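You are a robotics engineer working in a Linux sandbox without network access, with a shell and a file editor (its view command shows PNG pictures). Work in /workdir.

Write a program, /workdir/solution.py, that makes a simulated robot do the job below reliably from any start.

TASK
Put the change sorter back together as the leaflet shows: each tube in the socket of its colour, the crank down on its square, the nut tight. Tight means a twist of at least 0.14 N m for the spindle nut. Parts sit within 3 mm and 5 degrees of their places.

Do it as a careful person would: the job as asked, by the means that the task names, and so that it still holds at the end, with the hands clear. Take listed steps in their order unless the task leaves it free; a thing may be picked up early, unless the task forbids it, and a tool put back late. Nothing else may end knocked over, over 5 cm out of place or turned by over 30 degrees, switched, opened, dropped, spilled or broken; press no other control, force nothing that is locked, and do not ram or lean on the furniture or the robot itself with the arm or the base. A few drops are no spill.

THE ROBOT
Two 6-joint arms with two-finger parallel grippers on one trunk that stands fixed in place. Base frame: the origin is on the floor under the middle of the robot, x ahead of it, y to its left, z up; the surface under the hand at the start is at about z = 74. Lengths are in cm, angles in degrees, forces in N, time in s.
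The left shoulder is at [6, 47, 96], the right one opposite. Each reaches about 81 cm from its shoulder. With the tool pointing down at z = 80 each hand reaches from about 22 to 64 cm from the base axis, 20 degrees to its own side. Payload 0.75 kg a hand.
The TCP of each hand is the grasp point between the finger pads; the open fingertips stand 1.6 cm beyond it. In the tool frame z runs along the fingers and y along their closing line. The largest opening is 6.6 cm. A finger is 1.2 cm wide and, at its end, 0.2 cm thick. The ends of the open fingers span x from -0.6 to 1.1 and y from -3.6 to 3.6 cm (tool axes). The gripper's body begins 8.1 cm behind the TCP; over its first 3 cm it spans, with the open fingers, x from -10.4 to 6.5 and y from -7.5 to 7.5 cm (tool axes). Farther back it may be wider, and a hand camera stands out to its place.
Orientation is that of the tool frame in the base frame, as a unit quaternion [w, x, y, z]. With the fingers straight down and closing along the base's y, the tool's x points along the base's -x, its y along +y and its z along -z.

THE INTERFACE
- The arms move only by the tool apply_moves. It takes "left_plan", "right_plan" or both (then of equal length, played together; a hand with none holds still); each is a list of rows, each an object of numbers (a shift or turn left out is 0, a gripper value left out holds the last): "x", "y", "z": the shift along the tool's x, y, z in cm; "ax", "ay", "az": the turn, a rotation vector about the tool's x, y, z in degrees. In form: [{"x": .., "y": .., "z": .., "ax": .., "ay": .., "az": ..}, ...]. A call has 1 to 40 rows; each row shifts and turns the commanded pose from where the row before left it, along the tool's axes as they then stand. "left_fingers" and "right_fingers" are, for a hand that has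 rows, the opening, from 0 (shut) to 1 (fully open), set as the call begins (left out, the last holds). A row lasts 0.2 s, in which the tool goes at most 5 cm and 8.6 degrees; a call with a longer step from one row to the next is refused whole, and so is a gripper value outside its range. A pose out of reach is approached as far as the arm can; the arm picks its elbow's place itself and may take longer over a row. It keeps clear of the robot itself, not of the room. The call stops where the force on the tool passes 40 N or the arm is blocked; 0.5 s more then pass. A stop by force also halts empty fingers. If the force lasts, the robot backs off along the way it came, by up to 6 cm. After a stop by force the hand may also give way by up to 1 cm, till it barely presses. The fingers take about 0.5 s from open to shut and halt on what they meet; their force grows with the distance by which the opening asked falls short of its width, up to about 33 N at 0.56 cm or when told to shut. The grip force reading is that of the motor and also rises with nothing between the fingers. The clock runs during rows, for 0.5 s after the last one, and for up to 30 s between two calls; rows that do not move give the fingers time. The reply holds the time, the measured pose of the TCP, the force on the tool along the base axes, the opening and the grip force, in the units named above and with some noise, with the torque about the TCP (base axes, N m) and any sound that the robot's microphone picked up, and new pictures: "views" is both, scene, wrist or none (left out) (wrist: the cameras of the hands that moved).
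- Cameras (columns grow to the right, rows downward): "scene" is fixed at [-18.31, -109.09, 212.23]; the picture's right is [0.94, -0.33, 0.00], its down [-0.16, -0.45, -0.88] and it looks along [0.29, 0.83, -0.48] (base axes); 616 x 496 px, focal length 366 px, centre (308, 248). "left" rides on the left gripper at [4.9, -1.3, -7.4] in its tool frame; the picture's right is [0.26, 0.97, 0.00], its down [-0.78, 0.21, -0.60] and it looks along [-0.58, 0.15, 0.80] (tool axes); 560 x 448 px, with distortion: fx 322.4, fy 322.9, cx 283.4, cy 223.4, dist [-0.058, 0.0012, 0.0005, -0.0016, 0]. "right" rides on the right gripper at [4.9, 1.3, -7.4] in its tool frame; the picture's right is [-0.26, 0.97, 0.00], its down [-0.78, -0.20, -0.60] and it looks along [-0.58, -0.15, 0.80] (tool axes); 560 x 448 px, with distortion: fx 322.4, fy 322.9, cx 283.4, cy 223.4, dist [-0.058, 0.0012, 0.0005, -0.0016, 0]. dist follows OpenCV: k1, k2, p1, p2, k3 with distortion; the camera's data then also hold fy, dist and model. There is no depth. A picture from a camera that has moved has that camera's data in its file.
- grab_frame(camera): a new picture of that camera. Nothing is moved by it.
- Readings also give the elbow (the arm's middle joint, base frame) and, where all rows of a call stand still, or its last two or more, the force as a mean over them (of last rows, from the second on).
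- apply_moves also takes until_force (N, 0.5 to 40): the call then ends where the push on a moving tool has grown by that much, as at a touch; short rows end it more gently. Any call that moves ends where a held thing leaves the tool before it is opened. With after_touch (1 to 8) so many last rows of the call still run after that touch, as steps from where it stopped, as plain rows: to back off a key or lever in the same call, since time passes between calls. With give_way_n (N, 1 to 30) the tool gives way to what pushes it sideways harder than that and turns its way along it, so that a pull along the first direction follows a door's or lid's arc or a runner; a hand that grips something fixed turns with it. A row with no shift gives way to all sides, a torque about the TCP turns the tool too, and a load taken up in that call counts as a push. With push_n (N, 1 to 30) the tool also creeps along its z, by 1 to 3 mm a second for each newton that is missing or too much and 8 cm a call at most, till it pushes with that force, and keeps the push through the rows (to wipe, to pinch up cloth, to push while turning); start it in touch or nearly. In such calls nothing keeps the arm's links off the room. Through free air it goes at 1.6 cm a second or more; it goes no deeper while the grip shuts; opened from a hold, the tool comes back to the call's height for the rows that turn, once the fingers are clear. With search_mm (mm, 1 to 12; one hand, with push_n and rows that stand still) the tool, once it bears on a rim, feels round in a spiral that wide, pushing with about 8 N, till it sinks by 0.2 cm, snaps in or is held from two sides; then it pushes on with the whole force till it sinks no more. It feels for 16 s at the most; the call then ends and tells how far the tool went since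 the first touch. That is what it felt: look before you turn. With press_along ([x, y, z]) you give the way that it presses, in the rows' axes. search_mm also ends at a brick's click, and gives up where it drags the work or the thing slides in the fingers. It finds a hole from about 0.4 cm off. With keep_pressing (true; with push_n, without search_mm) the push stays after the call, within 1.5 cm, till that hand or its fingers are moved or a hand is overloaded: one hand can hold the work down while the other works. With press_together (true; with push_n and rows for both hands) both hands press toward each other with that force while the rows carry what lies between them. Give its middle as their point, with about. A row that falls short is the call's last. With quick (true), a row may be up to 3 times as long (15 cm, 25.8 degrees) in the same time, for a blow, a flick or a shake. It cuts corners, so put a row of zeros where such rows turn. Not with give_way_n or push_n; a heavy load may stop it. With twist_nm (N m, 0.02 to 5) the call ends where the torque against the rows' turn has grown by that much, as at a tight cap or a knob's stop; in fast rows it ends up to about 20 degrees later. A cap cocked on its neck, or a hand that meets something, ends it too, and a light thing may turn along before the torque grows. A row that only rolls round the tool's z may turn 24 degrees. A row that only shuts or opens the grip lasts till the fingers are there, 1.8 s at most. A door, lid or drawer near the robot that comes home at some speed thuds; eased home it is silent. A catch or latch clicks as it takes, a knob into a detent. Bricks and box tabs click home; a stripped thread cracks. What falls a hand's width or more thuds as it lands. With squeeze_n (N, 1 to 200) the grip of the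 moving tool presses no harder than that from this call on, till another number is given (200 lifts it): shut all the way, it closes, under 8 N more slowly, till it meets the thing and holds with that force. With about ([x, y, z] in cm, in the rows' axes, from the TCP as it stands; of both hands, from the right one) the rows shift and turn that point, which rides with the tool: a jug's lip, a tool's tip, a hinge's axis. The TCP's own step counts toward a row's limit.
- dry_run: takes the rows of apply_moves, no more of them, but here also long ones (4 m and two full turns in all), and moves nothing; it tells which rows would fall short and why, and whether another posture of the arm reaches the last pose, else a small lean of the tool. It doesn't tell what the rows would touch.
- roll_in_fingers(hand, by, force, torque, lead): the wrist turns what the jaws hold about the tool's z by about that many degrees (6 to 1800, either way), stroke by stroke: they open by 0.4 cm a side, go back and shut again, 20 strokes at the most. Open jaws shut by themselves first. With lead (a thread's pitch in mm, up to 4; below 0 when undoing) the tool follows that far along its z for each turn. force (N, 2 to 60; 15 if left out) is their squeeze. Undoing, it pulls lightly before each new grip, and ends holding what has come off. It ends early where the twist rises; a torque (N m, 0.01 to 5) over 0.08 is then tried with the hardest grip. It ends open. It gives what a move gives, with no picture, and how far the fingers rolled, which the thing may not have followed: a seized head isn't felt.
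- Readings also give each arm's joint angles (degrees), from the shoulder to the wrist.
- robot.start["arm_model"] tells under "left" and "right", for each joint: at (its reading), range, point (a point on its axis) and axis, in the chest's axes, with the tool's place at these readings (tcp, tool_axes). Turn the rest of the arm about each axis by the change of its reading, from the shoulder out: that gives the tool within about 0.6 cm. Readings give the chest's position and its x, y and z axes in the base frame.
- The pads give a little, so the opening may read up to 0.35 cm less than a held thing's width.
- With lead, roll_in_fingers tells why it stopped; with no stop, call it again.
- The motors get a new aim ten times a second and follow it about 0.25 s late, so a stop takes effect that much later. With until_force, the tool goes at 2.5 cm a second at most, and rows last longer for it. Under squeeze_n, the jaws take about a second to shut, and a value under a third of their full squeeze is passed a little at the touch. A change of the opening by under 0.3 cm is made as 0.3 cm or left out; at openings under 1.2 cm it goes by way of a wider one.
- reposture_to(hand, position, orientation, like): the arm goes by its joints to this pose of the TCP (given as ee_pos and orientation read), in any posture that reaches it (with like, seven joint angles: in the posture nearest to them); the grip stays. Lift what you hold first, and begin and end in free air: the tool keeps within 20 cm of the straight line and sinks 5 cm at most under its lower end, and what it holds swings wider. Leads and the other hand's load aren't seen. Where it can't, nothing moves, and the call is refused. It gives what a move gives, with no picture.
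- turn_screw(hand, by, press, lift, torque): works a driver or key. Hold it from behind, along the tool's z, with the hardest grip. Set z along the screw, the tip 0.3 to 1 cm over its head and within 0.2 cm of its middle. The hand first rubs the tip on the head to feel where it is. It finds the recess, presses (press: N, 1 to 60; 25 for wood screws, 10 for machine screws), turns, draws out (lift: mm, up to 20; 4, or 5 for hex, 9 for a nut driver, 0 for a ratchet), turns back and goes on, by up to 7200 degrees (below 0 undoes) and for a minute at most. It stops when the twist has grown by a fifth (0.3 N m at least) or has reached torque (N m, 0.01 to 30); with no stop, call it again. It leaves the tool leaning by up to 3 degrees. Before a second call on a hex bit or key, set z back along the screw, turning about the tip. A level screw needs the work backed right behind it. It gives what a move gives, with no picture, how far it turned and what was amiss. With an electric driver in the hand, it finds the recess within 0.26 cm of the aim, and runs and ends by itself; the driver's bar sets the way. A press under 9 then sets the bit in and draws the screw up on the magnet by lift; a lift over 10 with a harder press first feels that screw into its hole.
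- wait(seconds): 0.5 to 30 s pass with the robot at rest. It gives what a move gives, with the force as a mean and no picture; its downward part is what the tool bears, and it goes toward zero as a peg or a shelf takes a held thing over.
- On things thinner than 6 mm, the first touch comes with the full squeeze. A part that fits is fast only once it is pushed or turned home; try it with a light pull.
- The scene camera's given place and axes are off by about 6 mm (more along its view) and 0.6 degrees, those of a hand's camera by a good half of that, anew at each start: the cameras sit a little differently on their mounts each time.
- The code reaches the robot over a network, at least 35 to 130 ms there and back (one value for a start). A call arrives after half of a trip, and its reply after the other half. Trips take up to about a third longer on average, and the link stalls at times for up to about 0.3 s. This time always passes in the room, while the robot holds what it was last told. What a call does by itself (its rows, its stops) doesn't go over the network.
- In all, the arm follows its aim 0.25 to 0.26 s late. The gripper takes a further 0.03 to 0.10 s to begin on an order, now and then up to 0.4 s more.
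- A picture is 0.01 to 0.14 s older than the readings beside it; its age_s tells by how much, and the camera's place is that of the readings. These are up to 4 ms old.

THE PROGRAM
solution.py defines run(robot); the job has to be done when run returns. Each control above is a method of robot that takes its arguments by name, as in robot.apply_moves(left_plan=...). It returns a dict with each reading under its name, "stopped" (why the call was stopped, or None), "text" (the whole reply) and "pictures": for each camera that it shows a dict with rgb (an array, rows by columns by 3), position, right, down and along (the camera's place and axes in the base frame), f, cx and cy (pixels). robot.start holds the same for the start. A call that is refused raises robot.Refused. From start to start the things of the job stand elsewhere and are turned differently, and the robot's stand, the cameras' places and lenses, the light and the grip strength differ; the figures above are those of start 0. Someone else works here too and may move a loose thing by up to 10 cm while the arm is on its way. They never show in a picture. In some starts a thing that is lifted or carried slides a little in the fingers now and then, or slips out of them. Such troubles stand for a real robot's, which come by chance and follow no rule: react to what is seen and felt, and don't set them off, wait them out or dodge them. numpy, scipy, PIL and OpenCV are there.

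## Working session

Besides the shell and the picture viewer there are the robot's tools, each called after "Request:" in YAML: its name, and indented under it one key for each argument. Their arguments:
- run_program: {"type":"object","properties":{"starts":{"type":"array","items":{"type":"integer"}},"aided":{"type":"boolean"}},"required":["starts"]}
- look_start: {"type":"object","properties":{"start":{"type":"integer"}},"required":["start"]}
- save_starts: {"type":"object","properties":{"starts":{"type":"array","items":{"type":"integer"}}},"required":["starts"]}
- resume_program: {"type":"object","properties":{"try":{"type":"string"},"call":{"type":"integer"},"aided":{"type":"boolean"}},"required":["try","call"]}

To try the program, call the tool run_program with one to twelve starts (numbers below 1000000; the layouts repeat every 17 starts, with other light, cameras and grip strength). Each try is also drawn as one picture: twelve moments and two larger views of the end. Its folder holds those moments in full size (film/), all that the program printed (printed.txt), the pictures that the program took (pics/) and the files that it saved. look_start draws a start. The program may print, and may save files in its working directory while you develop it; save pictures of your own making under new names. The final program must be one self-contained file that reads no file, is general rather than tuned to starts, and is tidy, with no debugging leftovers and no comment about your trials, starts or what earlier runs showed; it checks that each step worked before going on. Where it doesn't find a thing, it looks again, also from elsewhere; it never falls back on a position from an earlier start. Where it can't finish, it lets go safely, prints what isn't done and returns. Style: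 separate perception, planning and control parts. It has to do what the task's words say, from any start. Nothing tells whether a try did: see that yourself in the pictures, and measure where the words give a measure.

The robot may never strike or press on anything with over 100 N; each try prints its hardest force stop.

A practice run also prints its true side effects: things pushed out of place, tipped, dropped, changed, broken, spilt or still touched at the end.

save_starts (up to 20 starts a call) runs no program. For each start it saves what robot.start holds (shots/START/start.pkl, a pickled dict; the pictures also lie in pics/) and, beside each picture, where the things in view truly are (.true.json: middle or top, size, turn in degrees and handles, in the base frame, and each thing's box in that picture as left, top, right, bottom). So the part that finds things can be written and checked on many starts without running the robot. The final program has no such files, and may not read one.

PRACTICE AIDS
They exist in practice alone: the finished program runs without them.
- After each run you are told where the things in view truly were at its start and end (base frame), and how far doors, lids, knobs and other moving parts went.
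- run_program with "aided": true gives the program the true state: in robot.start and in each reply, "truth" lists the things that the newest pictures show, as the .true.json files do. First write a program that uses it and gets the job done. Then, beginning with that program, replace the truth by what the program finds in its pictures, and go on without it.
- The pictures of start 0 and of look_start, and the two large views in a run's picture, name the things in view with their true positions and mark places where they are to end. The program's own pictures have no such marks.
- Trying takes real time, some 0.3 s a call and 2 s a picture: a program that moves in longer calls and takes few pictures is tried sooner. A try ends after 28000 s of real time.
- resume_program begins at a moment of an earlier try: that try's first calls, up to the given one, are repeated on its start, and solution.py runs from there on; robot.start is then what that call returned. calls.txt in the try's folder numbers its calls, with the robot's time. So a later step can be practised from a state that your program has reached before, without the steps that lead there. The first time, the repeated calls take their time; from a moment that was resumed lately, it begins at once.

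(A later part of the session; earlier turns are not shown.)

```bash
cd /workdir && wc -l src/*.py dev/*.py
```

```text
   218 src/a_geometry.py
   146 src/b_parts.py
   152 src/c_robot.py
   242 src/d_perception.py
   300 src/d_world.py
   218 src/e_planning.py
    96 src/f_control.py
   268 src/g_job.py
    16 dev/b1.py
    23 dev/b2.py
    11 dev/b3.py
    13 dev/b4.py
    37 dev/ba.py
    17 dev/bmodel.py
    13 dev/c1.py
    11 dev/camu.py
     7 dev/d1.py
     6 dev/d2.py
    13 dev/d3.py
    12 dev/e1.py
    12 dev/e10.py
     7 dev/e11.py
    25 dev/e12.py
    23 dev/e13.py
    26 dev/e2.py
    37 dev/e3.py
    15 dev/e4.py
    16 dev/e5.py
    14 dev/e6.py
    21 dev/e7.py
    21 dev/e8.py
    17 dev/e9.py
    98 dev/exlib.py
    37 dev/f1.py
    41 dev/f2.py
    31 dev/k1.py
     8 dev/k2.py
     6 dev/k3.py
    14 dev/k4.py
    11 dev/k5.py
    14 dev/lay.py
    63 dev/lib.py
     9 dev/ml.py
    14 dev/mont.py
    26 dev/p1.py
    25 dev/p2.py
    25 dev/p3.py
     8 dev/p3r.py
    15 dev/p4.py
    11 dev/p5.py
    47 dev/pmodel.py
    14 dev/r_base.py
     5 dev/r_shield.py
    50 dev/rec.py
    44 dev/refit.py
    10 dev/s1.py
     6 dev/s2.py
     8 dev/s3.py
    12 dev/t2.py
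    16 dev/t_plan.py
   137 dev/trk.py
     6 dev/v1.py
     8 dev/v2.py
     9 dev/v3.py
    13 dev/v4.py
  2894 total
```

```bash
cd /workdir && cat src/a_geometry.py src/b_parts.py
```

```text
"""Puts the change sorter together: tubes, shield, rail, bowl, disc, crank, nut.

Lengths are in cm and angles in degrees. A pose is a 4 x 4 matrix; a twist is a
shift followed by a rotation vector in radians.
"""
from collections import namedtuple
from itertools import product

import cv2
import numpy as np
from scipy.spatial.transform import Rotation


# =============================================================================
# Geometry
# =============================================================================

def turn(axis, degrees):
    """Pose, or array of poses, turned about a coordinate axis."""
    angle = np.radians(degrees)
    i, j = {'x': (1, 2), 'y': (2, 0), 'z': (0, 1)}[axis]
    pose = np.tile(np.eye(4), np.shape(angle) + (1, 1))
    pose[..., i, i] = pose[..., j, j] = np.cos(angle)
    pose[..., j, i] = np.sin(angle)
    pose[..., i, j] = -np.sin(angle)
    return pose


def shift(x=0.0, y=0.0, z=0.0):
    """Pose, or array of poses, shifted along the coordinate axes."""
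    offset = np.stack(np.broadcast_arrays(x, y, z), -1)
    pose = np.tile(np.eye(4), offset.shape[:-1] + (1, 1))
    pose[..., :3, 3] = offset
    return pose


DOWN = turn('y', 180)


def inverse(pose):
    return np.linalg.inv(pose)


def transform(pose, points):
    """Points (n x 3) carried by a pose, or by each of an array of poses."""
    return points @ np.swapaxes(pose[..., :3, :3], -1, -2) + pose[..., None, :3, 3]


def about(point, pose):
    """A turn, or array of turns, about this point in place of the origin."""
    return shift(*point) @ pose @ shift(*np.negative(point))


def twist_pose(twist):
    pose = shift(*twist[:3])
    pose[:3, :3] = cv2.Rodrigues(np.array(twist[3:], float))[0]
    return pose


def pose_twist(pose):
    return np.r_[pose[:3, 3], Rotation.from_matrix(pose[:3, :3]).as_rotvec()]


def adjoint(pose):
    """Matrix that takes a twist from the axes of a pose to those of its parent."""
    rotation = pose[:3, :3]
    matrix = np.zeros((6, 6))
    matrix[:3, :3] = matrix[3:, 3:] = rotation
    matrix[:3, 3:] = np.cross(pose[:3, 3], rotation.T).T
    return matrix


def gap(first, second):
    """Distance and angle between two poses."""
    twist = pose_twist(inverse(first) @ second)
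    return np.linalg.norm(twist[:3]), np.degrees(np.linalg.norm(twist[3:]))


def yaw_of(pose):
    return np.degrees(np.arctan2(pose[1, 0], pose[0, 0]))


def lean_of(pose):
    """Angle between the z axis of a pose and the vertical."""
    return np.degrees(np.arccos(np.clip(pose[..., 2, 2], -1, 1)))


def wrap(degrees, period=360):
    return (degrees + period / 2) % period - period / 2


def unit(vectors):
    return vectors / np.maximum(np.linalg.norm(vectors, axis=-1, keepdims=True), 1e-9)


Box = namedtuple('Box', 'x y z colour bevel', defaults=[0.03])
Ring = namedtuple('Ring', 'centre inner outer z colour bevel', defaults=[0.03])
Hole = namedtuple('Hole', 'centre radius z')
Outline = namedtuple('Outline', 'points tangents outward rim colours probes')


class Shape:
    """A rigid body made of boxes and upright rings, sampled along its edges."""

    def __init__(self, step, *pieces):
        self.step = step
        self.edges, self.walls, self.boxes, self.rings = [], [], [], []
        for piece in pieces:
            {Box: self._add_box, Ring: self._add_ring, Hole: self._add_hole}[type(piece)](*piece)
        self.edges = np.vstack(self.edges)
        self.walls = np.vstack(self.walls or [np.zeros((0, 5))])
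        self.boxes = np.reshape(self.boxes, (-1, 8))
        self.rings = np.reshape(self.rings, (-1, 7))
        points = self.edges[:, :3]
        self.low, self.high = points.min(0), points.max(0)
        self.centre, self.radius = (self.low + self.high) / 2, np.linalg.norm(self.high - self.low) / 2
        self.samples = points[np.unique(np.round(points / 1.3), axis=0, return_index=True)[1]]

    def _stations(self, low, high):
        count = max(1, round((high - low) / self.step))
        return low + (np.arange(count) + 0.5) / count * (high - low)

    def _add_edge(self, points, tangent, first_normal, second_normal, bevel, colour):
        vectors = np.broadcast_arrays(points, tangent, first_normal, second_normal)
        self.edges.append(np.hstack([*vectors, np.tile([bevel, colour], (len(points), 1))]))

    def _add_box(self, x, y, z, colour, bevel):
        limits, axes = np.sort([x, y, z], axis=1).astype(float), np.eye(3)
        self.boxes.append([*limits[:, 0], *limits[:, 1], bevel, colour])
        for along, i, j in product(range(3), (0, 1), (0, 1)):
            u, v = (along + 1) % 3, (along + 2) % 3
            low, high = limits[along]
            if high - low >= 0.35:
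                points = (self._stations(low + bevel, high - bevel)[:, None] * axes[along]
                          + limits[u, i] * axes[u] + limits[v, j] * axes[v])
                self._add_edge(points, axes[along], (2 * i - 1) * axes[u], (2 * j - 1) * axes[v],
                               bevel, colour)

    def _add_circle(self, centre, radius, z, up, outward, bevel, colour):
        count = max(14, round(2 * np.pi * radius / self.step))
        radial = turn('z', np.arange(count) * 360 / count)[:, :3, 0]
        self._add_edge(np.r_[centre, z] + radius * radial, np.cross([0, 0, 1], radial),
                       [0, 0, up], outward * radial, bevel, colour)

    def _add_ring(self, centre, inner, outer, z, colour, bevel):
        self.rings.append([*centre, *z, inner, outer, bevel])
        for level, up in zip(z, (-1, 1)):
            self._add_circle(centre, outer, level, up, 1, bevel, colour)
            if inner > 0:
                self._add_circle(centre, inner, level, up, -1, 0, ANY)
        levels = self._stations(z[0] + bevel, z[1] - bevel)
        self.walls.append([[*centre, level, outer, colour] for level in levels])

    def _add_hole(self, centre, radius, z):
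        self._add_circle(centre, radius, z, 1, -1, 0, ANY)

    def outline(self, eye):
        """Edge points that face the eye; rim marks those on a silhouette."""
        points, tangents, first, second, bevel, colours = np.split(self.edges, [3, 6, 9, 12, 13], 1)
        sight = unit(eye - points)
        faces = np.stack([(first * sight).sum(1) > 0, (second * sight).sum(1) > 0])
        rim, facing = faces[0] != faces[1], faces.any(0)
        middle = unit(first + second)
        outward = unit(np.cross(tangents, sight))
        outward *= np.sign((outward * middle).sum(1, keepdims=True))
        points = points + bevel * (np.where(rim[:, None], outward, middle) - first - second)
        probes = points + (0.04 + 0.3 * bevel) * middle
        groups = [[column[facing] for column in (points, tangents, outward, rim, colours[:, 0], probes)]]

        offset = eye[:2] - self.walls[:, :2]
        ratio = self.walls[:, 3] / np.maximum(np.linalg.norm(offset, axis=1), 1e-6)
        walls, offset, ratio = self.walls[ratio < 0.83], offset[ratio < 0.83], ratio[ratio < 0.83]
        for side in (-1, 1):
            angle = np.arctan2(offset[:, 1], offset[:, 0]) + side * np.arccos(ratio)
            outward = np.c_[np.cos(angle), np.sin(angle), 0 * angle]
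            points = walls[:, :3] + walls[:, 3:4] * outward
            groups.append([points, np.tile([0, 0, 1.0], (len(walls), 1)), outward,
                           np.ones(len(walls), bool), walls[:, 4], points + 0.04 * outward])
        return Outline(*map(np.concatenate, zip(*groups)))

    def hides(self, points, eye):
        """Which of the points this body hides from the eye."""
        ray = eye - points
        ray[np.abs(ray) < 1e-9] = 1e-9
        hidden = np.zeros(len(points), bool)
        for box in self.boxes[self.boxes[:, 7] != GLASS]:
            inset = 0.3 * box[6]
            low, high = (box[:3] + inset - points) / ray, (box[3:6] - inset - points) / ray
            hidden |= (np.maximum(np.minimum(low, high).max(1), 0)
                       < np.minimum(np.maximum(low, high).min(1), 1))
        a = (ray[:, :2] ** 2).sum(1)
        for x, y, bottom, top, inner, outer, bevel in self.rings:
            offset = points[:, :2] - [x, y]
            b, c = (offset * ray[:, :2]).sum(1), (offset ** 2).sum(1)
            root = np.sqrt(np.maximum(b * b - a * (c - outer ** 2), 0))
            low = (bottom + 0.3 * bevel - points[:, 2]) / ray[:, 2]
            high = (top - 0.3 * bevel - points[:, 2]) / ray[:, 2]
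            enter = np.maximum(np.maximum(np.minimum(low, high), (-b - root) / a), 0)
            leave = np.minimum(np.minimum(np.maximum(low, high), (-b + root) / a), 1)
            widest = np.maximum(a * enter ** 2 + 2 * b * enter, a * leave ** 2 + 2 * b * leave) + c
            hidden |= (enter < leave) & (widest > inner ** 2)
        return hidden

    def distance(self, points):
        """Signed distance from each point to the body."""
        def outside(excess):
            return np.linalg.norm(np.maximum(excess, 0), axis=1) + np.minimum(excess.max(1), 0)

        nearest = np.full(len(points), np.inf)
        for box in self.boxes:
            nearest = np.minimum(nearest, outside(np.maximum(box[:3] - points, points - box[3:6])))
        for x, y, bottom, top, inner, outer, _ in self.rings:
            radial = np.hypot(points[:, 0] - x, points[:, 1] - y)
            excess = np.c_[np.maximum(radial - outer, inner - radial if inner else -outer),
                           np.maximum(bottom - points[:, 2], points[:, 2] - top)]
            nearest = np.minimum(nearest, outside(excess))
        return nearest


# =============================================================================
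# Models of the parts
# =============================================================================
# Each part's frame has its origin on the underside and z up. On the base, x runs
# along the row of sockets and -y is the front.

ANY, GLASS, TEAL, GREEN, RED, BLUE, ORANGE, YELLOW, CREAM, BLACK, BRASS, WOOD, STEEL = range(13)

FEET, PLATE_TOP, POST_TOP, TOWER_TOP, LUG_TOP = 0.22, 1.97, 9.74, 11.75, 12.44
SOCKET_Y, SOCKET_TOP, SLOT_Y = -5.31, 3.0, -7.905
SPINDLE, SPINDLE_TOP = (0, 1.73), 19.0
PIN_X, PIN_TOP = 8.41, 11.0
TUBE_HEIGHT, STAND_FLOOR, STRIP_LEVEL = 7.48, 0.4, 7.0
BOWL_FLOOR, HUB_TOP, SQUARE_TOP = 0.43, 4.57, 5.37
# Colour, place of the socket along the row, and radius of each tube.
TUBES = {'quarter tube': (ORANGE, 5.60, 1.455), 'dime tube': (GREEN, -5.60, 1.135),
         'nickel tube': (BLUE, 1.71, 1.30), 'penny tube': (RED, -2.00, 1.19)}
ROUND = 15

# pose: the tool in the part's frame; width: of the part between the pads;
# opening: of the fingers on the way in; cost: how much it is to be avoided.
Grasp = namedtuple('Grasp', 'pose width opening cost')
# symmetry: the turn about z that leaves the part the same; key: a colour to seek it by, and
# where on the part, give or take, its middle lies; patch: how much of it shows, in square cm.
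Part = namedtuple('Part', 'shape symmetry key patch grasps', defaults=[()])


def pinches(point, heading, width, opening, depth, cost=0.0, steepest=50):
    """Grasps that close across the heading and lean along it, with the point on the pads."""
    grasps = []
    for way, lean in product((0, 180), range(-steepest, steepest + 1, 5)):
        if abs(lean) > 20 or lean % 10 == 0:
            pose = (shift(*point) @ turn('z', heading + way) @ turn('y', -lean) @ DOWN
                    @ shift(-0.2 * depth, 0, -depth))
            grasps.append(Grasp(pose, width, opening, cost + (lean / 30) ** 2 + 0.3 * (lean < 0)))
    return grasps


def base_part():
    pieces = [Box((-9.5, 9.5), (-9.0, 9.0), (FEET, PLATE_TOP), TEAL, 0.49),
              Box((-3.38, 3.38), (-2.6, 8.42), (1.37, TOWER_TOP), TEAL, 0.4),
              Ring(SPINDLE, 0, 0.39, (TOWER_TOP - 0.3, 18.87), STEEL, 0.25)]
    for colour, x, radius in TUBES.values():
        pieces.append(Ring((x, SOCKET_Y), radius + 0.07, radius + 0.36, (PLATE_TOP, SOCKET_TOP), colour, 0))
    for side in (-1, 1):
        post = (1.67, POST_TOP)
        pieces += [Box((side * 0.91, side * 1.5), (7.24, 8.32), (TOWER_TOP - 0.3, LUG_TOP), TEAL, 0.08),
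                   Box((side * 7.73, side * 8.27), (-7.66, -4.21), post, TEAL),
                   Box((side * 7.73, side * 8.27), (-8.79, -8.15), post, TEAL),
                   Box((side * 8.27, side * 9.11), (-8.79, -4.21), post, TEAL),
                   Ring((side * PIN_X, SOCKET_Y + 0.02), 0, 0.305, (POST_TOP - 0.2, 10.87), STEEL, 0.2)]
    return Part(Shape(0.45, *pieces), 360, (TEAL, (0, 0.5, 4.5), 3.5), 380)


def tube_part(colour, radius):
    shape = Shape(0.25, Ring((0, 0), radius - 0.2, radius, (0, TUBE_HEIGHT), colour, 0.04))
    grasps = pinches((0, 0, TUBE_HEIGHT - 0.7), 0, 2 * radius, 2 * radius + 2.2, 0.8, steepest=70)
    return Part(shape, ROUND, (colour, (0, 0, TUBE_HEIGHT / 2), 0.8), 14, grasps)


def stand_part():
    blocks = [Box((x * 4.71, x * 6.27), (y * 0.275, y * 1.03), (0.25, 2.15), WOOD)
              for x, y in product((-1, 1), repeat=2)]
    plate = Box((-7.5, 7.5), (-2.97, 2.97), (0, 0.35), WOOD)
    return Part(Shape(0.3, plate, *blocks), 180, (WOOD, (0, 0, 0.5), 1.5), 70)


def shield_part():
    shape = Shape(0.25, Box((-8.2, 8.2), (-0.19, 0.19), (6.42, 7.61), BLACK),
                  Box((-8.2, 8.2), (-0.19, 0.19), (0, 6.42), GLASS, 0))
    grasps = [grasp for x in (0, -2, 2, -4, 4, -5.5, 5.5)
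              for grasp in pinches((x, 0, STRIP_LEVEL), 0, 0.4, 3.2, 0.5, (x / 4) ** 2, 70)]
    return Part(shape, 180, (BLACK, (0, 0, STRIP_LEVEL), 1.5), 14, grasps)


def rail_part():
    holes = [Hole((x, 0.83), radius - 0.205, 0.47) for _, x, radius in TUBES.values()]
    holes += [Hole((side * PIN_X, 0.83), 0.37, 0.47) for side in (-1, 1)]
    shape = Shape(0.3, Box((-9.1, 9.1), (-2.57, 2.57), (0, 0.47), STEEL),
                  Box((-9.1, 9.1), (-2.57, -2.21), (0.45, 1.6), YELLOW),
                  Box((-9.1, 9.1), (2.29, 2.57), (0.37, 1.29), STEEL), *holes)
    grasps = [grasp for x in (0, -2.5, 2.5, -5, 5)
              for grasp in pinches((x, -2.39, 1.2), 0, 0.36, 2.2, 1.1, (x / 4) ** 2)]
    return Part(shape, 360, (YELLOW, (0, -2.39, 1.2), 1.5), 14, grasps)


def bowl_part():
    spout = [Box((-1.53, 1.53), (-7.44, -7.16), (0, 1.34), RED),
             Box((-1.43, 1.43), (-7.34, -5.0), (0, 0.3), RED, 0)]
    spout += [Box((side * 1.26, side * 1.53), (-7.44, -5.0), (0, 1.34), RED) for side in (-1, 1)]
    shape = Shape(0.3, Ring((0, 0), 4.915, 5.25, (0, 3.8), CREAM, 0.04),
                  Ring((0, 0), 0.476, 5.0, (0, BOWL_FLOOR), CREAM, 0),
                  Box((-0.79, 0.79), (5.0, 6.6), (0, 0.45), CREAM), *spout)
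    grasps = [grasp for angle in range(0, 360, 15)
              for grasp in pinches(turn('z', angle)[:3, :3] @ [5.08, 0, 2.8], angle + 90, 0.34, 2.6, 0.6)]
    return Part(shape, 360, (CREAM, (0, 0, 2.2), 1.2), 95, grasps)


def disc_part():
    shape = Shape(0.22, Ring((0, 0), 0, 4.6, (0, 0.41), BLACK),
                  Ring((0, 0), 0, 1.52, (0.2, HUB_TOP), BLACK),
                  Box((-0.9, 0.9), (-0.9, 0.9), (HUB_TOP - 0.2, SQUARE_TOP), STEEL),
                  Hole((0, 0), 0.47, SQUARE_TOP))
    grasps = [grasp for heading in range(0, 90, ROUND)
              for grasp in pinches((0, 0, 3.6), heading, 3.05, 5.2, 0.6, steepest=60)]
    return Part(shape, 90, (BLACK, (0, 0, 0.8), 1.2), 60, grasps)


def crank_part():
    frame = [box for side in (-1, 1)
             for box in (Box((side * 0.99, side * 1.6), (-1.6, 1.6), (0, 0.78), STEEL),
                         Box((-0.99, 0.99), (side * 0.99, side * 1.6), (0, 0.78), STEEL))]
    shape = Shape(0.2, Box((1.6, 6.42), (-0.59, 0.59), (0, 0.75), STEEL),
                  Ring((5.64, 0), 0, 0.69, (0.75, 3.12), RED, 0.08),
                  Ring((-3.1, 0), 0, 1.57, (0, 0.79), STEEL), *frame)
    return Part(shape, 360, (RED, (5.64, 0, 2.0), 0.4), 3, pinches((0, 0, 0.5), 0, 3.2, 5.0, 1.25))


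def nut_part():
    shape = Shape(0.14, Ring((0, 0), 0.45, 1.4, (0, 1.19), BRASS))
    return Part(shape, ROUND, (BRASS, (0, 0, 0.8), 0.4), 7, pinches((0, 0, 0.75), 0, 2.8, 4.6, 1.05))


PARTS = {'base': base_part(),
         **{name: tube_part(colour, radius) for name, (colour, _, radius) in TUBES.items()},
         'stand': stand_part(), 'shield': shield_part(), 'rail': rail_part(), 'bowl': bowl_part(),
         'disc': disc_part(), 'crank': crank_part(), 'nut': nut_part()}

# host: what takes the part; pose: its place in the host's frame; turns: the turn about z between
# equal places; ledges: the heights above that place at which it may catch on its way down;
# tilt: how far it is tipped to find its way in; slide: the last stretch that it may go by itself.
Seat = namedtuple('Seat', 'host pose turns ledges tilt slide', defaults=[(), 0, 0])
DISC_LEVEL = TOWER_TOP + BOWL_FLOOR
NUT_LEVEL = DISC_LEVEL + SQUARE_TOP
# In the leaflet's order.
SEATS = {
    **{name: Seat('base', shift(x, SOCKET_Y, PLATE_TOP), ROUND, [SOCKET_TOP - PLATE_TOP], tilt=6)
       for name, (_, x, _) in TUBES.items()},
    'shield': Seat('base', shift(0, SLOT_Y, PLATE_TOP), 180, [POST_TOP - PLATE_TOP], tilt=5, slide=1.0),
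    'rail': Seat('base', shift(0, SOCKET_Y - 0.81, POST_TOP), 360, [PIN_TOP - POST_TOP]),
    'bowl': Seat('base', shift(*SPINDLE, TOWER_TOP), 360, [SPINDLE_TOP - TOWER_TOP, LUG_TOP - TOWER_TOP]),
    'disc': Seat('base', shift(*SPINDLE, DISC_LEVEL), ROUND, [SPINDLE_TOP - DISC_LEVEL]),
    'crank': Seat('disc', shift(z=HUB_TOP), 90, [SPINDLE_TOP - DISC_LEVEL - HUB_TOP, SQUARE_TOP - HUB_TOP]),
    'nut': Seat('base', shift(*SPINDLE, NUT_LEVEL), ROUND, [SPINDLE_TOP - NUT_LEVEL]),
}
```

```bash
cd /workdir && cat src/c_robot.py src/d_perception.py
```

```text
# =============================================================================
# Model of the robot
# =============================================================================

HANDS = ('left', 'right')
OTHER_HAND = {'left': 'right', 'right': 'left'}
SIDE = {'left': 1, 'right': -1}
SHOULDER = {'left': np.array([6, 47, 96.0]), 'right': np.array([6, -47, 96.0])}
ELBOW_OFFSET, LINK_LENGTH, HAND_LENGTH = 5.955, 30.0, 19.975
JOINT_AXES = 'zyyzyz'
LINKS = [shift(), shift(ELBOW_OFFSET, 0, LINK_LENGTH), shift(z=LINK_LENGTH),
         shift(), shift(), shift(z=HAND_LENGTH)]
# The working range keeps away from the joint stops and the singular postures.
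JOINT_LOW = np.array([-110, -70, 20, -120, 8, -170.0])
JOINT_HIGH = np.array([110, 70, 150, 120, 123, 170.0])
# Torque, in N cm, that bends each joint by a degree.
JOINT_STIFFNESS = np.array([140, 140, 140, 35, 35, 35])
FULL_OPENING = 6.6
CAMERA_MOUNT = {'left': twist_pose([4.8351, -1.3047, -7.3153, -0.5433, -0.4182, 1.2638]),
                'right': twist_pose([4.8365, 1.3097, -7.4198, -0.4483, -0.5821, 1.7600])}

# Sections of a finger: z, then the spans in x and, from the pad outward, in y.
FINGER_SECTIONS = np.array([[1.62, -0.26, 0.74, 0.00, 0.15], [-3.5, -2.10, 1.80, 0.50, 2.47],
                            [-4.4, -2.50, 2.60, 0.55, 2.55], [-5.1, -2.70, 2.65, 0.55, 2.55],
                            [-7.3, -2.00, 1.90, 0.55, 2.55]])
# Balls that cover the gripper's body and the wrist: x, y, z, radius.
BODY_BALLS = np.array(
    [(x, y, -8.6, 1.8) for x in (-1.1, 1.5) for y in np.linspace(-6.4, 6.4, 7)]
    + [(x, y, z, 1.7) for x, z in ((5.4, -8.0), (4.0, -9.5)) for y in (-1.4, 1.4)]
    + [(x, y, -11.7, 2.7) for x in (-9.7, -7.2, -4.7) for y in (-1.0, 1.0)]
    + [(-0.7, 0, -12.0, 3.6), (0, 0, -16.0, 4.0), (0, 0, -20.0, 4.2)])


def joint_margin(joints):
    """Degrees left to the nearest end of the working range."""
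    return np.minimum(joints - JOINT_LOW, JOINT_HIGH - joints).min(-1)


def joint_loads(joints):
    """Lever of the arm's weight at each joint, as a share of its greatest."""
    q = np.radians(np.moveaxis(joints, -1, 0))
    upper, fore = np.sin(q[1] + 0.2), np.sin(q[1] + q[2])
    reach = np.cos(q[1] + q[2]) * np.cos(q[3]) * np.sin(q[4]) + fore * np.cos(q[4])
    roll = -fore * np.sin(q[3]) * np.sin(q[4])
    pitch = fore * np.cos(q[3]) * np.cos(q[4]) + np.cos(q[1] + q[2]) * np.sin(q[4])
    return np.stack([0 * fore, 0.55 * upper + 0.38 * fore + 0.07 * reach,
                     0.85 * fore + 0.15 * reach, roll, pitch, 0 * fore], -1)


def finger_corners(opening, levels):
    """Corners of both fingers' sections at these levels, as finger x level x corner x 3."""
    z, *spans = FINGER_SECTIONS[::-1].T
    x_low, x_high, y_low, y_high = (np.interp(levels, z, span) for span in spans)
    corners = np.array([[x, y + opening / 2, levels]
                        for x in (x_low, (x_low + x_high) / 2, x_high) for y in (y_low, y_high)])
    corners = corners.transpose(2, 0, 1)
    return np.stack([corners, corners * [1, -1, 1]])


def hand_balls(opening, coarse=False):
    """Balls, in the tool's axes, that cover the whole hand."""
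    if coarse:
        return np.vstack([np.c_[finger_corners(opening, np.array([0.8, -2, -5])).mean(2).reshape(-1, 3), [0.9, 1.8, 2.5] * 2],
                          BODY_BALLS])
    tips = finger_corners(opening, np.r_[1.62:-3:-0.65, -3.5:-7.5:-0.9]).reshape(-1, 3)
    return np.vstack([np.c_[tips, np.interp(-tips[:, 2], [-1.6, 1, 5], [0, 0.05, 0.4])], BODY_BALLS])


def joint_twists(frames):
    """Twist of the tool, in base axes, for one degree of each joint."""
    axes = [frame[:3, 'xyz'.index(axis)] for frame, axis in zip(frames, JOINT_AXES)]
    points = [frame[:3, 3] for frame in frames]
    return np.radians(np.c_[np.cross(points, axes), axes].T)


class Linkage:
    """Relates an arm's joint readings to the poses of its links."""

    def __init__(self, hand):
        self.hand = hand
        # By joint: a fixed offset, a give in proportion to its load, and a passing flex.
        self.errors = np.zeros((3, 6))

    def _error(self, joints):
        offsets, give, flex = self.errors
        return offsets + give * joint_loads(joints) + flex

    def chain(self, joints):
        """Frames of the six joints, and the tool's pose."""
        frames, pose = [], shift(*SHOULDER[self.hand])
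        for axis, angle, link in zip(JOINT_AXES, np.moveaxis(joints + self._error(joints), -1, 0), LINKS):
            frames.append(pose @ turn(axis, angle))
            pose = frames[-1] @ link
        return frames, pose

    def tool(self, joints):
        return self.chain(joints)[1]

    def solve(self, pose):
        """Joint angles for a pose or an array of poses; beyond reach, the elbow's is negative."""
        wrist = pose[..., :3, 3] - HAND_LENGTH * pose[..., :3, 2] - SHOULDER[self.hand]
        upper, kink = np.hypot(ELBOW_OFFSET, LINK_LENGTH), np.arctan2(ELBOW_OFFSET, LINK_LENGTH)
        cosine = ((wrist ** 2).sum(-1) - upper ** 2 - LINK_LENGTH ** 2) / (2 * upper * LINK_LENGTH)
        bend = np.arccos(np.clip(cosine, -1, 1))
        waist = np.degrees(np.arctan2(wrist[..., 1], wrist[..., 0]))
        shoulder = np.degrees(np.arctan2(np.hypot(wrist[..., 0], wrist[..., 1]), wrist[..., 2]) - kink
                              - np.arctan2(LINK_LENGTH * np.sin(bend), upper + LINK_LENGTH * np.cos(bend)))
        elbow = np.degrees(bend + kink)
        rest = turn('y', -shoulder - elbow) @ turn('z', -waist) @ pose
        angles = np.stack([waist, shoulder, np.where(cosine < 1, elbow, -10),
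                           np.degrees(np.arctan2(rest[..., 1, 2], rest[..., 0, 2])), lean_of(rest),
                           np.degrees(np.arctan2(rest[..., 2, 1], -rest[..., 2, 0]))], -1)
        return angles - self._error(angles - self.errors[0])

    def balls(self, joints, carried):
        """Centres and radii of balls on the arm's links and of those that the tool carries."""
        frames, tool = self.chain(joints)
        shoulder, elbow, wrist = (frames[i][..., None, :3, 3] for i in (1, 2, 3))
        share = np.linspace(0, 1, 7)[:-1, None]
        centres = [transform(tool, carried[:, :3]), elbow + share * (wrist - elbow),
                   shoulder + share[3:] * (elbow - shoulder)]
        return np.concatenate(centres, -2), np.r_[carried[:, 3], np.full(9, 4.0)]

    def bend(self, joints, point):
        """Degrees by which each joint has to be led ahead to press down with 1 N at a point."""
        twists = np.degrees(joint_twists(self.chain(joints)[0]))
        return -(twists[2] + np.cross(twists[3:].T, point)[:, 2]) / JOINT_STIFFNESS

    def line(self, start, goal, step, angle_step):
        """Joint angles in a straight line to the goal, so close that the tool moves a step at most."""
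        tools = self.tool(np.linspace(start, goal, 9))
        moves = [gap(a, b) for a, b in zip(tools, tools[1:])]
        count = int(8 * (np.max(moves, 0) / [step, angle_step]).max()) + 1
        return np.linspace(start, goal, count + 1)[1:]


def read_joints(hand, reply):
    """Joint angles that best fit all of a reply's rounded readings."""
    waist, shoulder, _, elbow, roll, pitch, spin = reply[hand + '_joint angles']
    sign = -SIDE[hand]
    joints = np.array([sign * waist, shoulder, elbow, sign * roll, pitch, sign * spin])
    frames, tool = Linkage(hand).chain(joints)
    twists = joint_twists(frames)
    rows, misses = [np.eye(6) / 0.04], [np.zeros(6)]
    for key, point, used, spread in (('_ee_pos', tool[:3, 3], 6, 0.01),
                                     ('_elbow', frames[2][:3, 3], 2, 0.04)):
        motion = twists[:3] + np.cross(twists[3:].T, point).T
        rows.append(motion * (np.arange(6) < used) / spread)
        misses.append((reply[hand + key] - point) / spread)
    return joints + np.linalg.lstsq(np.vstack(rows), np.concatenate(misses), rcond=None)[0]



# =============================================================================
# Perception: pictures, and outlines fitted to them
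# =============================================================================

# Spans of hue (degrees), saturation and brightness, against the table as grey of brightness 1.
COLOUR_SPANS = {TEAL: ((141, 178), (0.11, 0.5), (0.15, 1.2)),
                GREEN: ((105, 142), (0.13, 1.0), (0.15, 1.4)),
                RED: ((-12, 11), (0.27, 1.0), (0.2, 2.2)),
                BLUE: ((210, 236), (0.2, 1.0), (0.25, 1.6)),
                ORANGE: ((14, 27), (0.4, 1.0), (0.25, 2.2)),
                YELLOW: ((44, 58), (0.28, 1.0), (0.5, 2.4)),
                CREAM: ((35, 55), (0.1, 0.32), (0.5, 1.8)),
                BLACK: ((-60, 300), (0.0, 0.3), (0.0, 0.58)),
                BRASS: ((34, 56), (0.38, 1.0), (0.3, 2.4)),
                WOOD: ((26, 35), (0.27, 0.62), (0.5, 1.8))}

# The visible points of an outline: in the body's axes, and in the picture with their normals.
Trace = namedtuple('Trace', 'points pixels normals weights colours shown')
# pose: the body in the camera's frame; information and gradient: what the picture tells about
# a twist of it; shown: the share of the outline in view; edges, colours: the shares that match.
Sighting = namedtuple('Sighting', 'pose information gradient shown edges colours')


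class Lens:
    """Projection of a hand camera."""

    def __init__(self, data):
        self.focal = np.array([data['f'], data.get('fy', data['f'])])
        self.centre = np.array([data['cx'], data['cy']])
        self.distortion = np.array(data.get('dist', np.zeros(5)), float)
        self.size = np.array(data['rgb'].shape[1::-1])

    def project(self, points):
        x, y = np.moveaxis(points[..., :2] / np.maximum(points[..., 2:], 0.3), -1, 0)
        k1, k2, p1, p2, k3 = self.distortion
        r = np.minimum(x * x + y * y, 2.5)
        gain = 1 + r * (k1 + r * (k2 + r * k3))
        bent = np.stack([x * gain + 2 * p1 * x * y + p2 * (r + 2 * x * x),
                         y * gain + 2 * p2 * x * y + p1 * (r + 2 * y * y)], -1)
        return bent * self.focal + self.centre

    def rays(self, pixels):
        matrix = np.r_[np.c_[np.diag(self.focal), self.centre], [[0, 0, 1]]]
        flat = cv2.undistortPoints(np.reshape(pixels, (-1, 1, 2)).astype(float), matrix, self.distortion)
        return np.c_[flat[:, 0], np.ones(len(flat))]

    def sees(self, points, cover, border=4):
        """Which of the points, in the camera's axes, are in the picture and before its cover."""
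        pixels = self.project(points)
        inside = (points[..., 2] > 2) & ((pixels > border) & (pixels < self.size - 1 - border)).all(-1)
        columns, rows = np.moveaxis(np.where(inside[..., None], pixels, 0).astype(int), -1, 0)
        return inside & (points[..., 2] < cover[rows, columns])

    def cover(self, hands, margin, balls=()):
        """Depth of the robot at each pixel, from its hands (pose, opening) and balls (centre, radius)."""
        patches = []
        for tool, opening in hands:
            for finger in transform(tool, finger_corners(opening, np.linspace(1.62, -7.3, 15))):
                patches += list(np.concatenate([finger[1:], finger[:-1]], 1))
        circle = turn('z', np.arange(0, 360, 30))[:, :2, 0]
        for centre, radius in balls:
            across = unit(np.cross(centre, [0, 1, 0]))
            patches.append(centre + radius * circle @ [across, np.cross(unit(centre), across)])
        patches = [points for points in patches if unit(points)[:, 2].max() > 0.55]
        depth = np.full(self.size[::-1], np.inf, np.float32)
        for points in sorted(patches, key=lambda points: -points[:, 2].mean()):
            cv2.fillConvexPoly(depth, cv2.convexHull(self.project(points).astype(np.int32)),
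                               points[:, 2].mean())
        return cv2.erode(depth, np.ones((2 * margin + 1,) * 2, np.uint8))


def sample(image, pixels):
    return cv2.remap(image, pixels.astype(np.float32), None, cv2.INTER_LINEAR,
                     borderMode=cv2.BORDER_REPLICATE)


def slopes(image):
    return [cv2.Sobel(image, cv2.CV_32F, *order, scale=1 / 8) for order in ((1, 0), (0, 1))]


def edge_worth(slope, level):
    """How surely, from 0 to 1, a slope of colour at this brightness is an edge."""
    contrast = (slope / (0.02 + 0.05 * level)) ** 2
    return contrast / (contrast + 2)


class Picture:
    """A hand camera's picture, scaled to the table's colour."""

    def __init__(self, hand, lens, rgb, white):
        self.hand, self.lens, self.cover = hand, lens, None
        self.image = cv2.GaussianBlur(rgb / white, (0, 0), 0.6).astype(np.float32)
        across, down = slopes(self.image)
        xx, xy, yy = (cv2.transform(a * b, np.ones((1, 3))) for a, b in
                      ((across, across), (across, down), (down, down)))
        worth = edge_worth(np.sqrt(xx + yy), cv2.cvtColor(self.image, cv2.COLOR_RGB2GRAY)) / (xx + yy + 1e-9)
        # Twice an edge's direction, as a vector, so that crossing edges cancel out.
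        self.edge_field = cv2.GaussianBlur(cv2.merge([(xx - yy) * worth, 2 * xy * worth]), (0, 0), 1.5)
        self.hsv = cv2.cvtColor(cv2.GaussianBlur(self.image, (0, 0), 0.7), cv2.COLOR_RGB2HSV)
        self.hsv[..., 0] = (self.hsv[..., 0] + 60) % 360 - 60
        self._masks, self._borders = {}, {}

    def mask(self, colour):
        if colour not in self._masks:
            low, high = np.array(COLOUR_SPANS[colour], float).T
            self._masks[colour] = (cv2.inRange(self.hsv, low, high) > 0).astype(np.float32)
        return self._masks[colour]

    def border_field(self, colour):
        """Vectors that point out of the patches of a colour, about 1 long at their borders."""
        if colour not in self._borders:
            self._borders[colour] = -6.0 * cv2.merge(slopes(cv2.GaussianBlur(self.mask(colour), (0, 0), 2.5)))
        return self._borders[colour]

    def blobs(self, colour, least_area):
        """Middles and areas of the patches of a colour, largest first."""
        mask = (self.mask(colour) * np.isinf(self.cover)).astype(np.uint8)
        mask = cv2.morphologyEx(mask, cv2.MORPH_CLOSE, np.ones((3, 3), np.uint8))
        _, _, stats, middles = cv2.connectedComponentsWithStats(mask)
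        order = [i for i in 1 + np.argsort(-stats[1:, 4]) if stats[i, 4] >= least_area]
        return middles[order], stats[order, 4]


def trace(shape, pose, picture, others=()):
    """The outline of a body at a pose in the camera's frame, less what the other bodies hide."""
    lens, eye = picture.lens, inverse(pose)[:3, 3]
    outline = shape.outline(eye)
    seen = np.flatnonzero(~shape.hides(outline.probes, eye))
    whole = len(seen)
    seen = seen[lens.sees(transform(pose, outline.points[seen]), picture.cover)]
    for other, other_pose in others:
        local = transform(inverse(other_pose) @ pose, np.vstack([outline.probes[seen], eye]))
        seen = seen[~other.hides(local[:-1], local[-1])]
    points, tangents, outward, rim, colours, _ = (column[seen] for column in outline)
    placed = transform(pose, points)
    pixels = lens.project(placed)
    along, out = (100 * (lens.project(transform(pose, points + 0.01 * way)) - pixels)
                  for way in (tangents, outward))
    normals = unit(along) @ [[0, 1], [-1, 0]]
    normals *= np.where((out * normals).sum(1, keepdims=True) < 0, -1, 1)
    kept = np.linalg.norm(along, axis=1) * placed[:, 2] > 0.25 * lens.focal[0]
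    weights = np.where(rim, 1.0, 0.4) * np.where(colours == GLASS, 0.3, 1.0)
    columns = points, pixels, normals, weights, np.where(rim, colours, ANY)
    return Trace(*(column[kept] for column in columns), len(seen) / max(whole, 1))


def pixel_slopes(lens, pose, points):
    """How the pixels of a body's points move with a twist of its pose (n x 2 x 6)."""
    placed = transform(pose, points)
    pixels = lens.project(placed)
    shifts = np.stack([1e3 * (lens.project(placed + 1e-3 * axis) - pixels) for axis in pose[:3, :3].T], -1)
    return np.concatenate([shifts, np.cross(points[:, None], shifts)], -1)


def seek_outline(shape, pose, spread, picture, others, random):
    """The pose, within its covariance, whose outline lies best on the picture; and its score."""
    found = trace(shape, pose, picture, others)
    if len(found.points) < 8:
        return pose, -np.inf
    points, pixels, normals, weights, colours = (column[::len(found.points) // 110 + 1] for column in found[:5])
    motion = pixel_slopes(picture.lens, pose, points)
    doubled = np.c_[normals[:, 0] ** 2 - normals[:, 1] ** 2, 2 * normals.prod(1)]
    root = np.linalg.cholesky(spread)
    best, width = np.zeros(6), 1.3 * np.eye(6)
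    for count in (900, 300, 200, 200):
        draws = np.vstack([best, best + random.standard_normal((count, 6)) @ width.T])
        moved = pixels + (draws @ (motion @ root).reshape(-1, 6).T).reshape(len(draws), -1, 2)
        match = np.einsum('kni,ni->kn', sample(picture.edge_field, moved), doubled)
        for colour in set(colours) & set(COLOUR_SPANS):
            chosen = colours == colour
            match[:, chosen] += np.einsum('kni,ni->kn', sample(picture.border_field(colour), moved[:, chosen]),
                                          normals[chosen])
        scores = match @ weights / weights.sum() - 0.004 * (draws ** 2).sum(1)
        order = np.argsort(-scores)
        best, leaders = draws[order[0]], draws[order[:24]]
        width = np.linalg.cholesky(0.6 * np.cov(leaders.T) + 0.05 * width @ width.T)
    return pose @ twist_pose(root @ best), scores.max() * found.shown ** 0.5


def edge_candidates(picture, found, reach):
    """Offsets and worths of the edges that cross each point's normal."""
    steps = np.arange(-reach - 1, reach + 1.01, 0.5)
    lines = found.pixels[:, None] + steps[:, None] * found.normals[:, None]
    sideways = (found.normals @ [[0, 1], [-1, 0]])[:, None]
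    profile = sum(sample(picture.image, lines + aside * sideways) for aside in (-1.2, 0, 1.2)) / 3
    slope = np.linalg.norm(profile[:, 2:] - profile[:, :-2], axis=2)
    before, here, after = slope[:, :-2], slope[:, 1:-1], slope[:, 2:]
    fine = np.clip(0.25 * (before - after) / np.minimum(before - 2 * here + after, -1e-9), -0.3, 0.3)
    peaks = (here >= before) & (here > after)
    return steps[2:-2] + fine, peaks * edge_worth(here, profile[:, 2:-2].mean(2))


def fit_outline(shape, pose, expected, spread, picture, others, reaches=(6, 3)):
    """Draws a pose onto the picture's edges, held to the expected one by its covariance."""
    prior = np.linalg.inv(spread)
    for reach in reaches:
        found = trace(shape, pose, picture, others)
        if len(found.points) < 8:
            return None
        offsets, worths = edge_candidates(picture, found, reach)
        motion = np.einsum('ni,nij->nj', found.normals, pixel_slopes(picture.lens, pose, found.points))
        strain, step = pose_twist(inverse(expected) @ pose), np.zeros(6)
        rows = np.arange(len(motion))
        for scale in np.repeat(np.maximum(reach * np.array([0.5, 0.35, 0.25, 0.2]), 0.6), 2):
            misses = offsets - (motion @ step)[:, None]
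            chosen = (worths / (1 + (misses / scale) ** 2)).argmax(1)
            miss, worth = misses[rows, chosen], found.weights * worths[rows, chosen]
            weighted = motion.T * worth / (1 + (miss / scale) ** 2) ** 2 / max(1, scale ** 2)
            information = weighted @ motion
            step += np.linalg.solve(information + prior, weighted @ miss - prior @ (strain + step))
        pose = pose @ twist_pose(step)
    inside = found.pixels + ((motion @ step - 2.0)[:, None] * found.normals)
    matches = [sample(picture.mask(colour), inside[None, found.colours == colour])[0]
               for colour in set(found.colours) & set(COLOUR_SPANS)]
    return Sighting(pose, information, prior @ (strain + step), found.shown,
                    (worth / (1 + miss ** 2)).sum() / found.weights.sum(),
                    np.concatenate(matches).mean() if matches else 0.6)


class Fingers:
    """The edges by which a hand's own camera sees its fingers."""

    # Two ends, measured from the pad, the span between them that is used, and the way out.
    EDGES = [((0.735, 0.146, 1.626), (1.769, 2.475, -3.5), (0.03, 0.65, 16), (1, 1, 0)),
             ((0.735, 0, 1.626), (-0.259, 0, 1.597), (0.2, 0.8, 6), (0, -1, 0.2)),
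             ((-0.259, 0, 1.597), (-2.448, 0.609, -4.5), (0.04, 0.8, 16), (0, -1, 0))]

    def __init__(self, opening):
        self.rows = []
        for (first, last, span, outward), side in product(self.EDGES, ([1, 1, 1], [1, -1, 1])):
            way = np.subtract(last, first)
            self.rows += [np.array([np.add(first, [0, opening / 2, 0]) + share * way, unit(way), outward]) * side
                          for share in np.linspace(*span)]

    def outline(self, eye):
        points, tangents, outward = np.swapaxes(self.rows, 0, 1)
        return Outline(points, tangents, outward, np.ones(len(points), bool), np.full(len(points), BLACK), points)

    def hides(self, points, eye):
        return np.zeros(len(points), bool)
```

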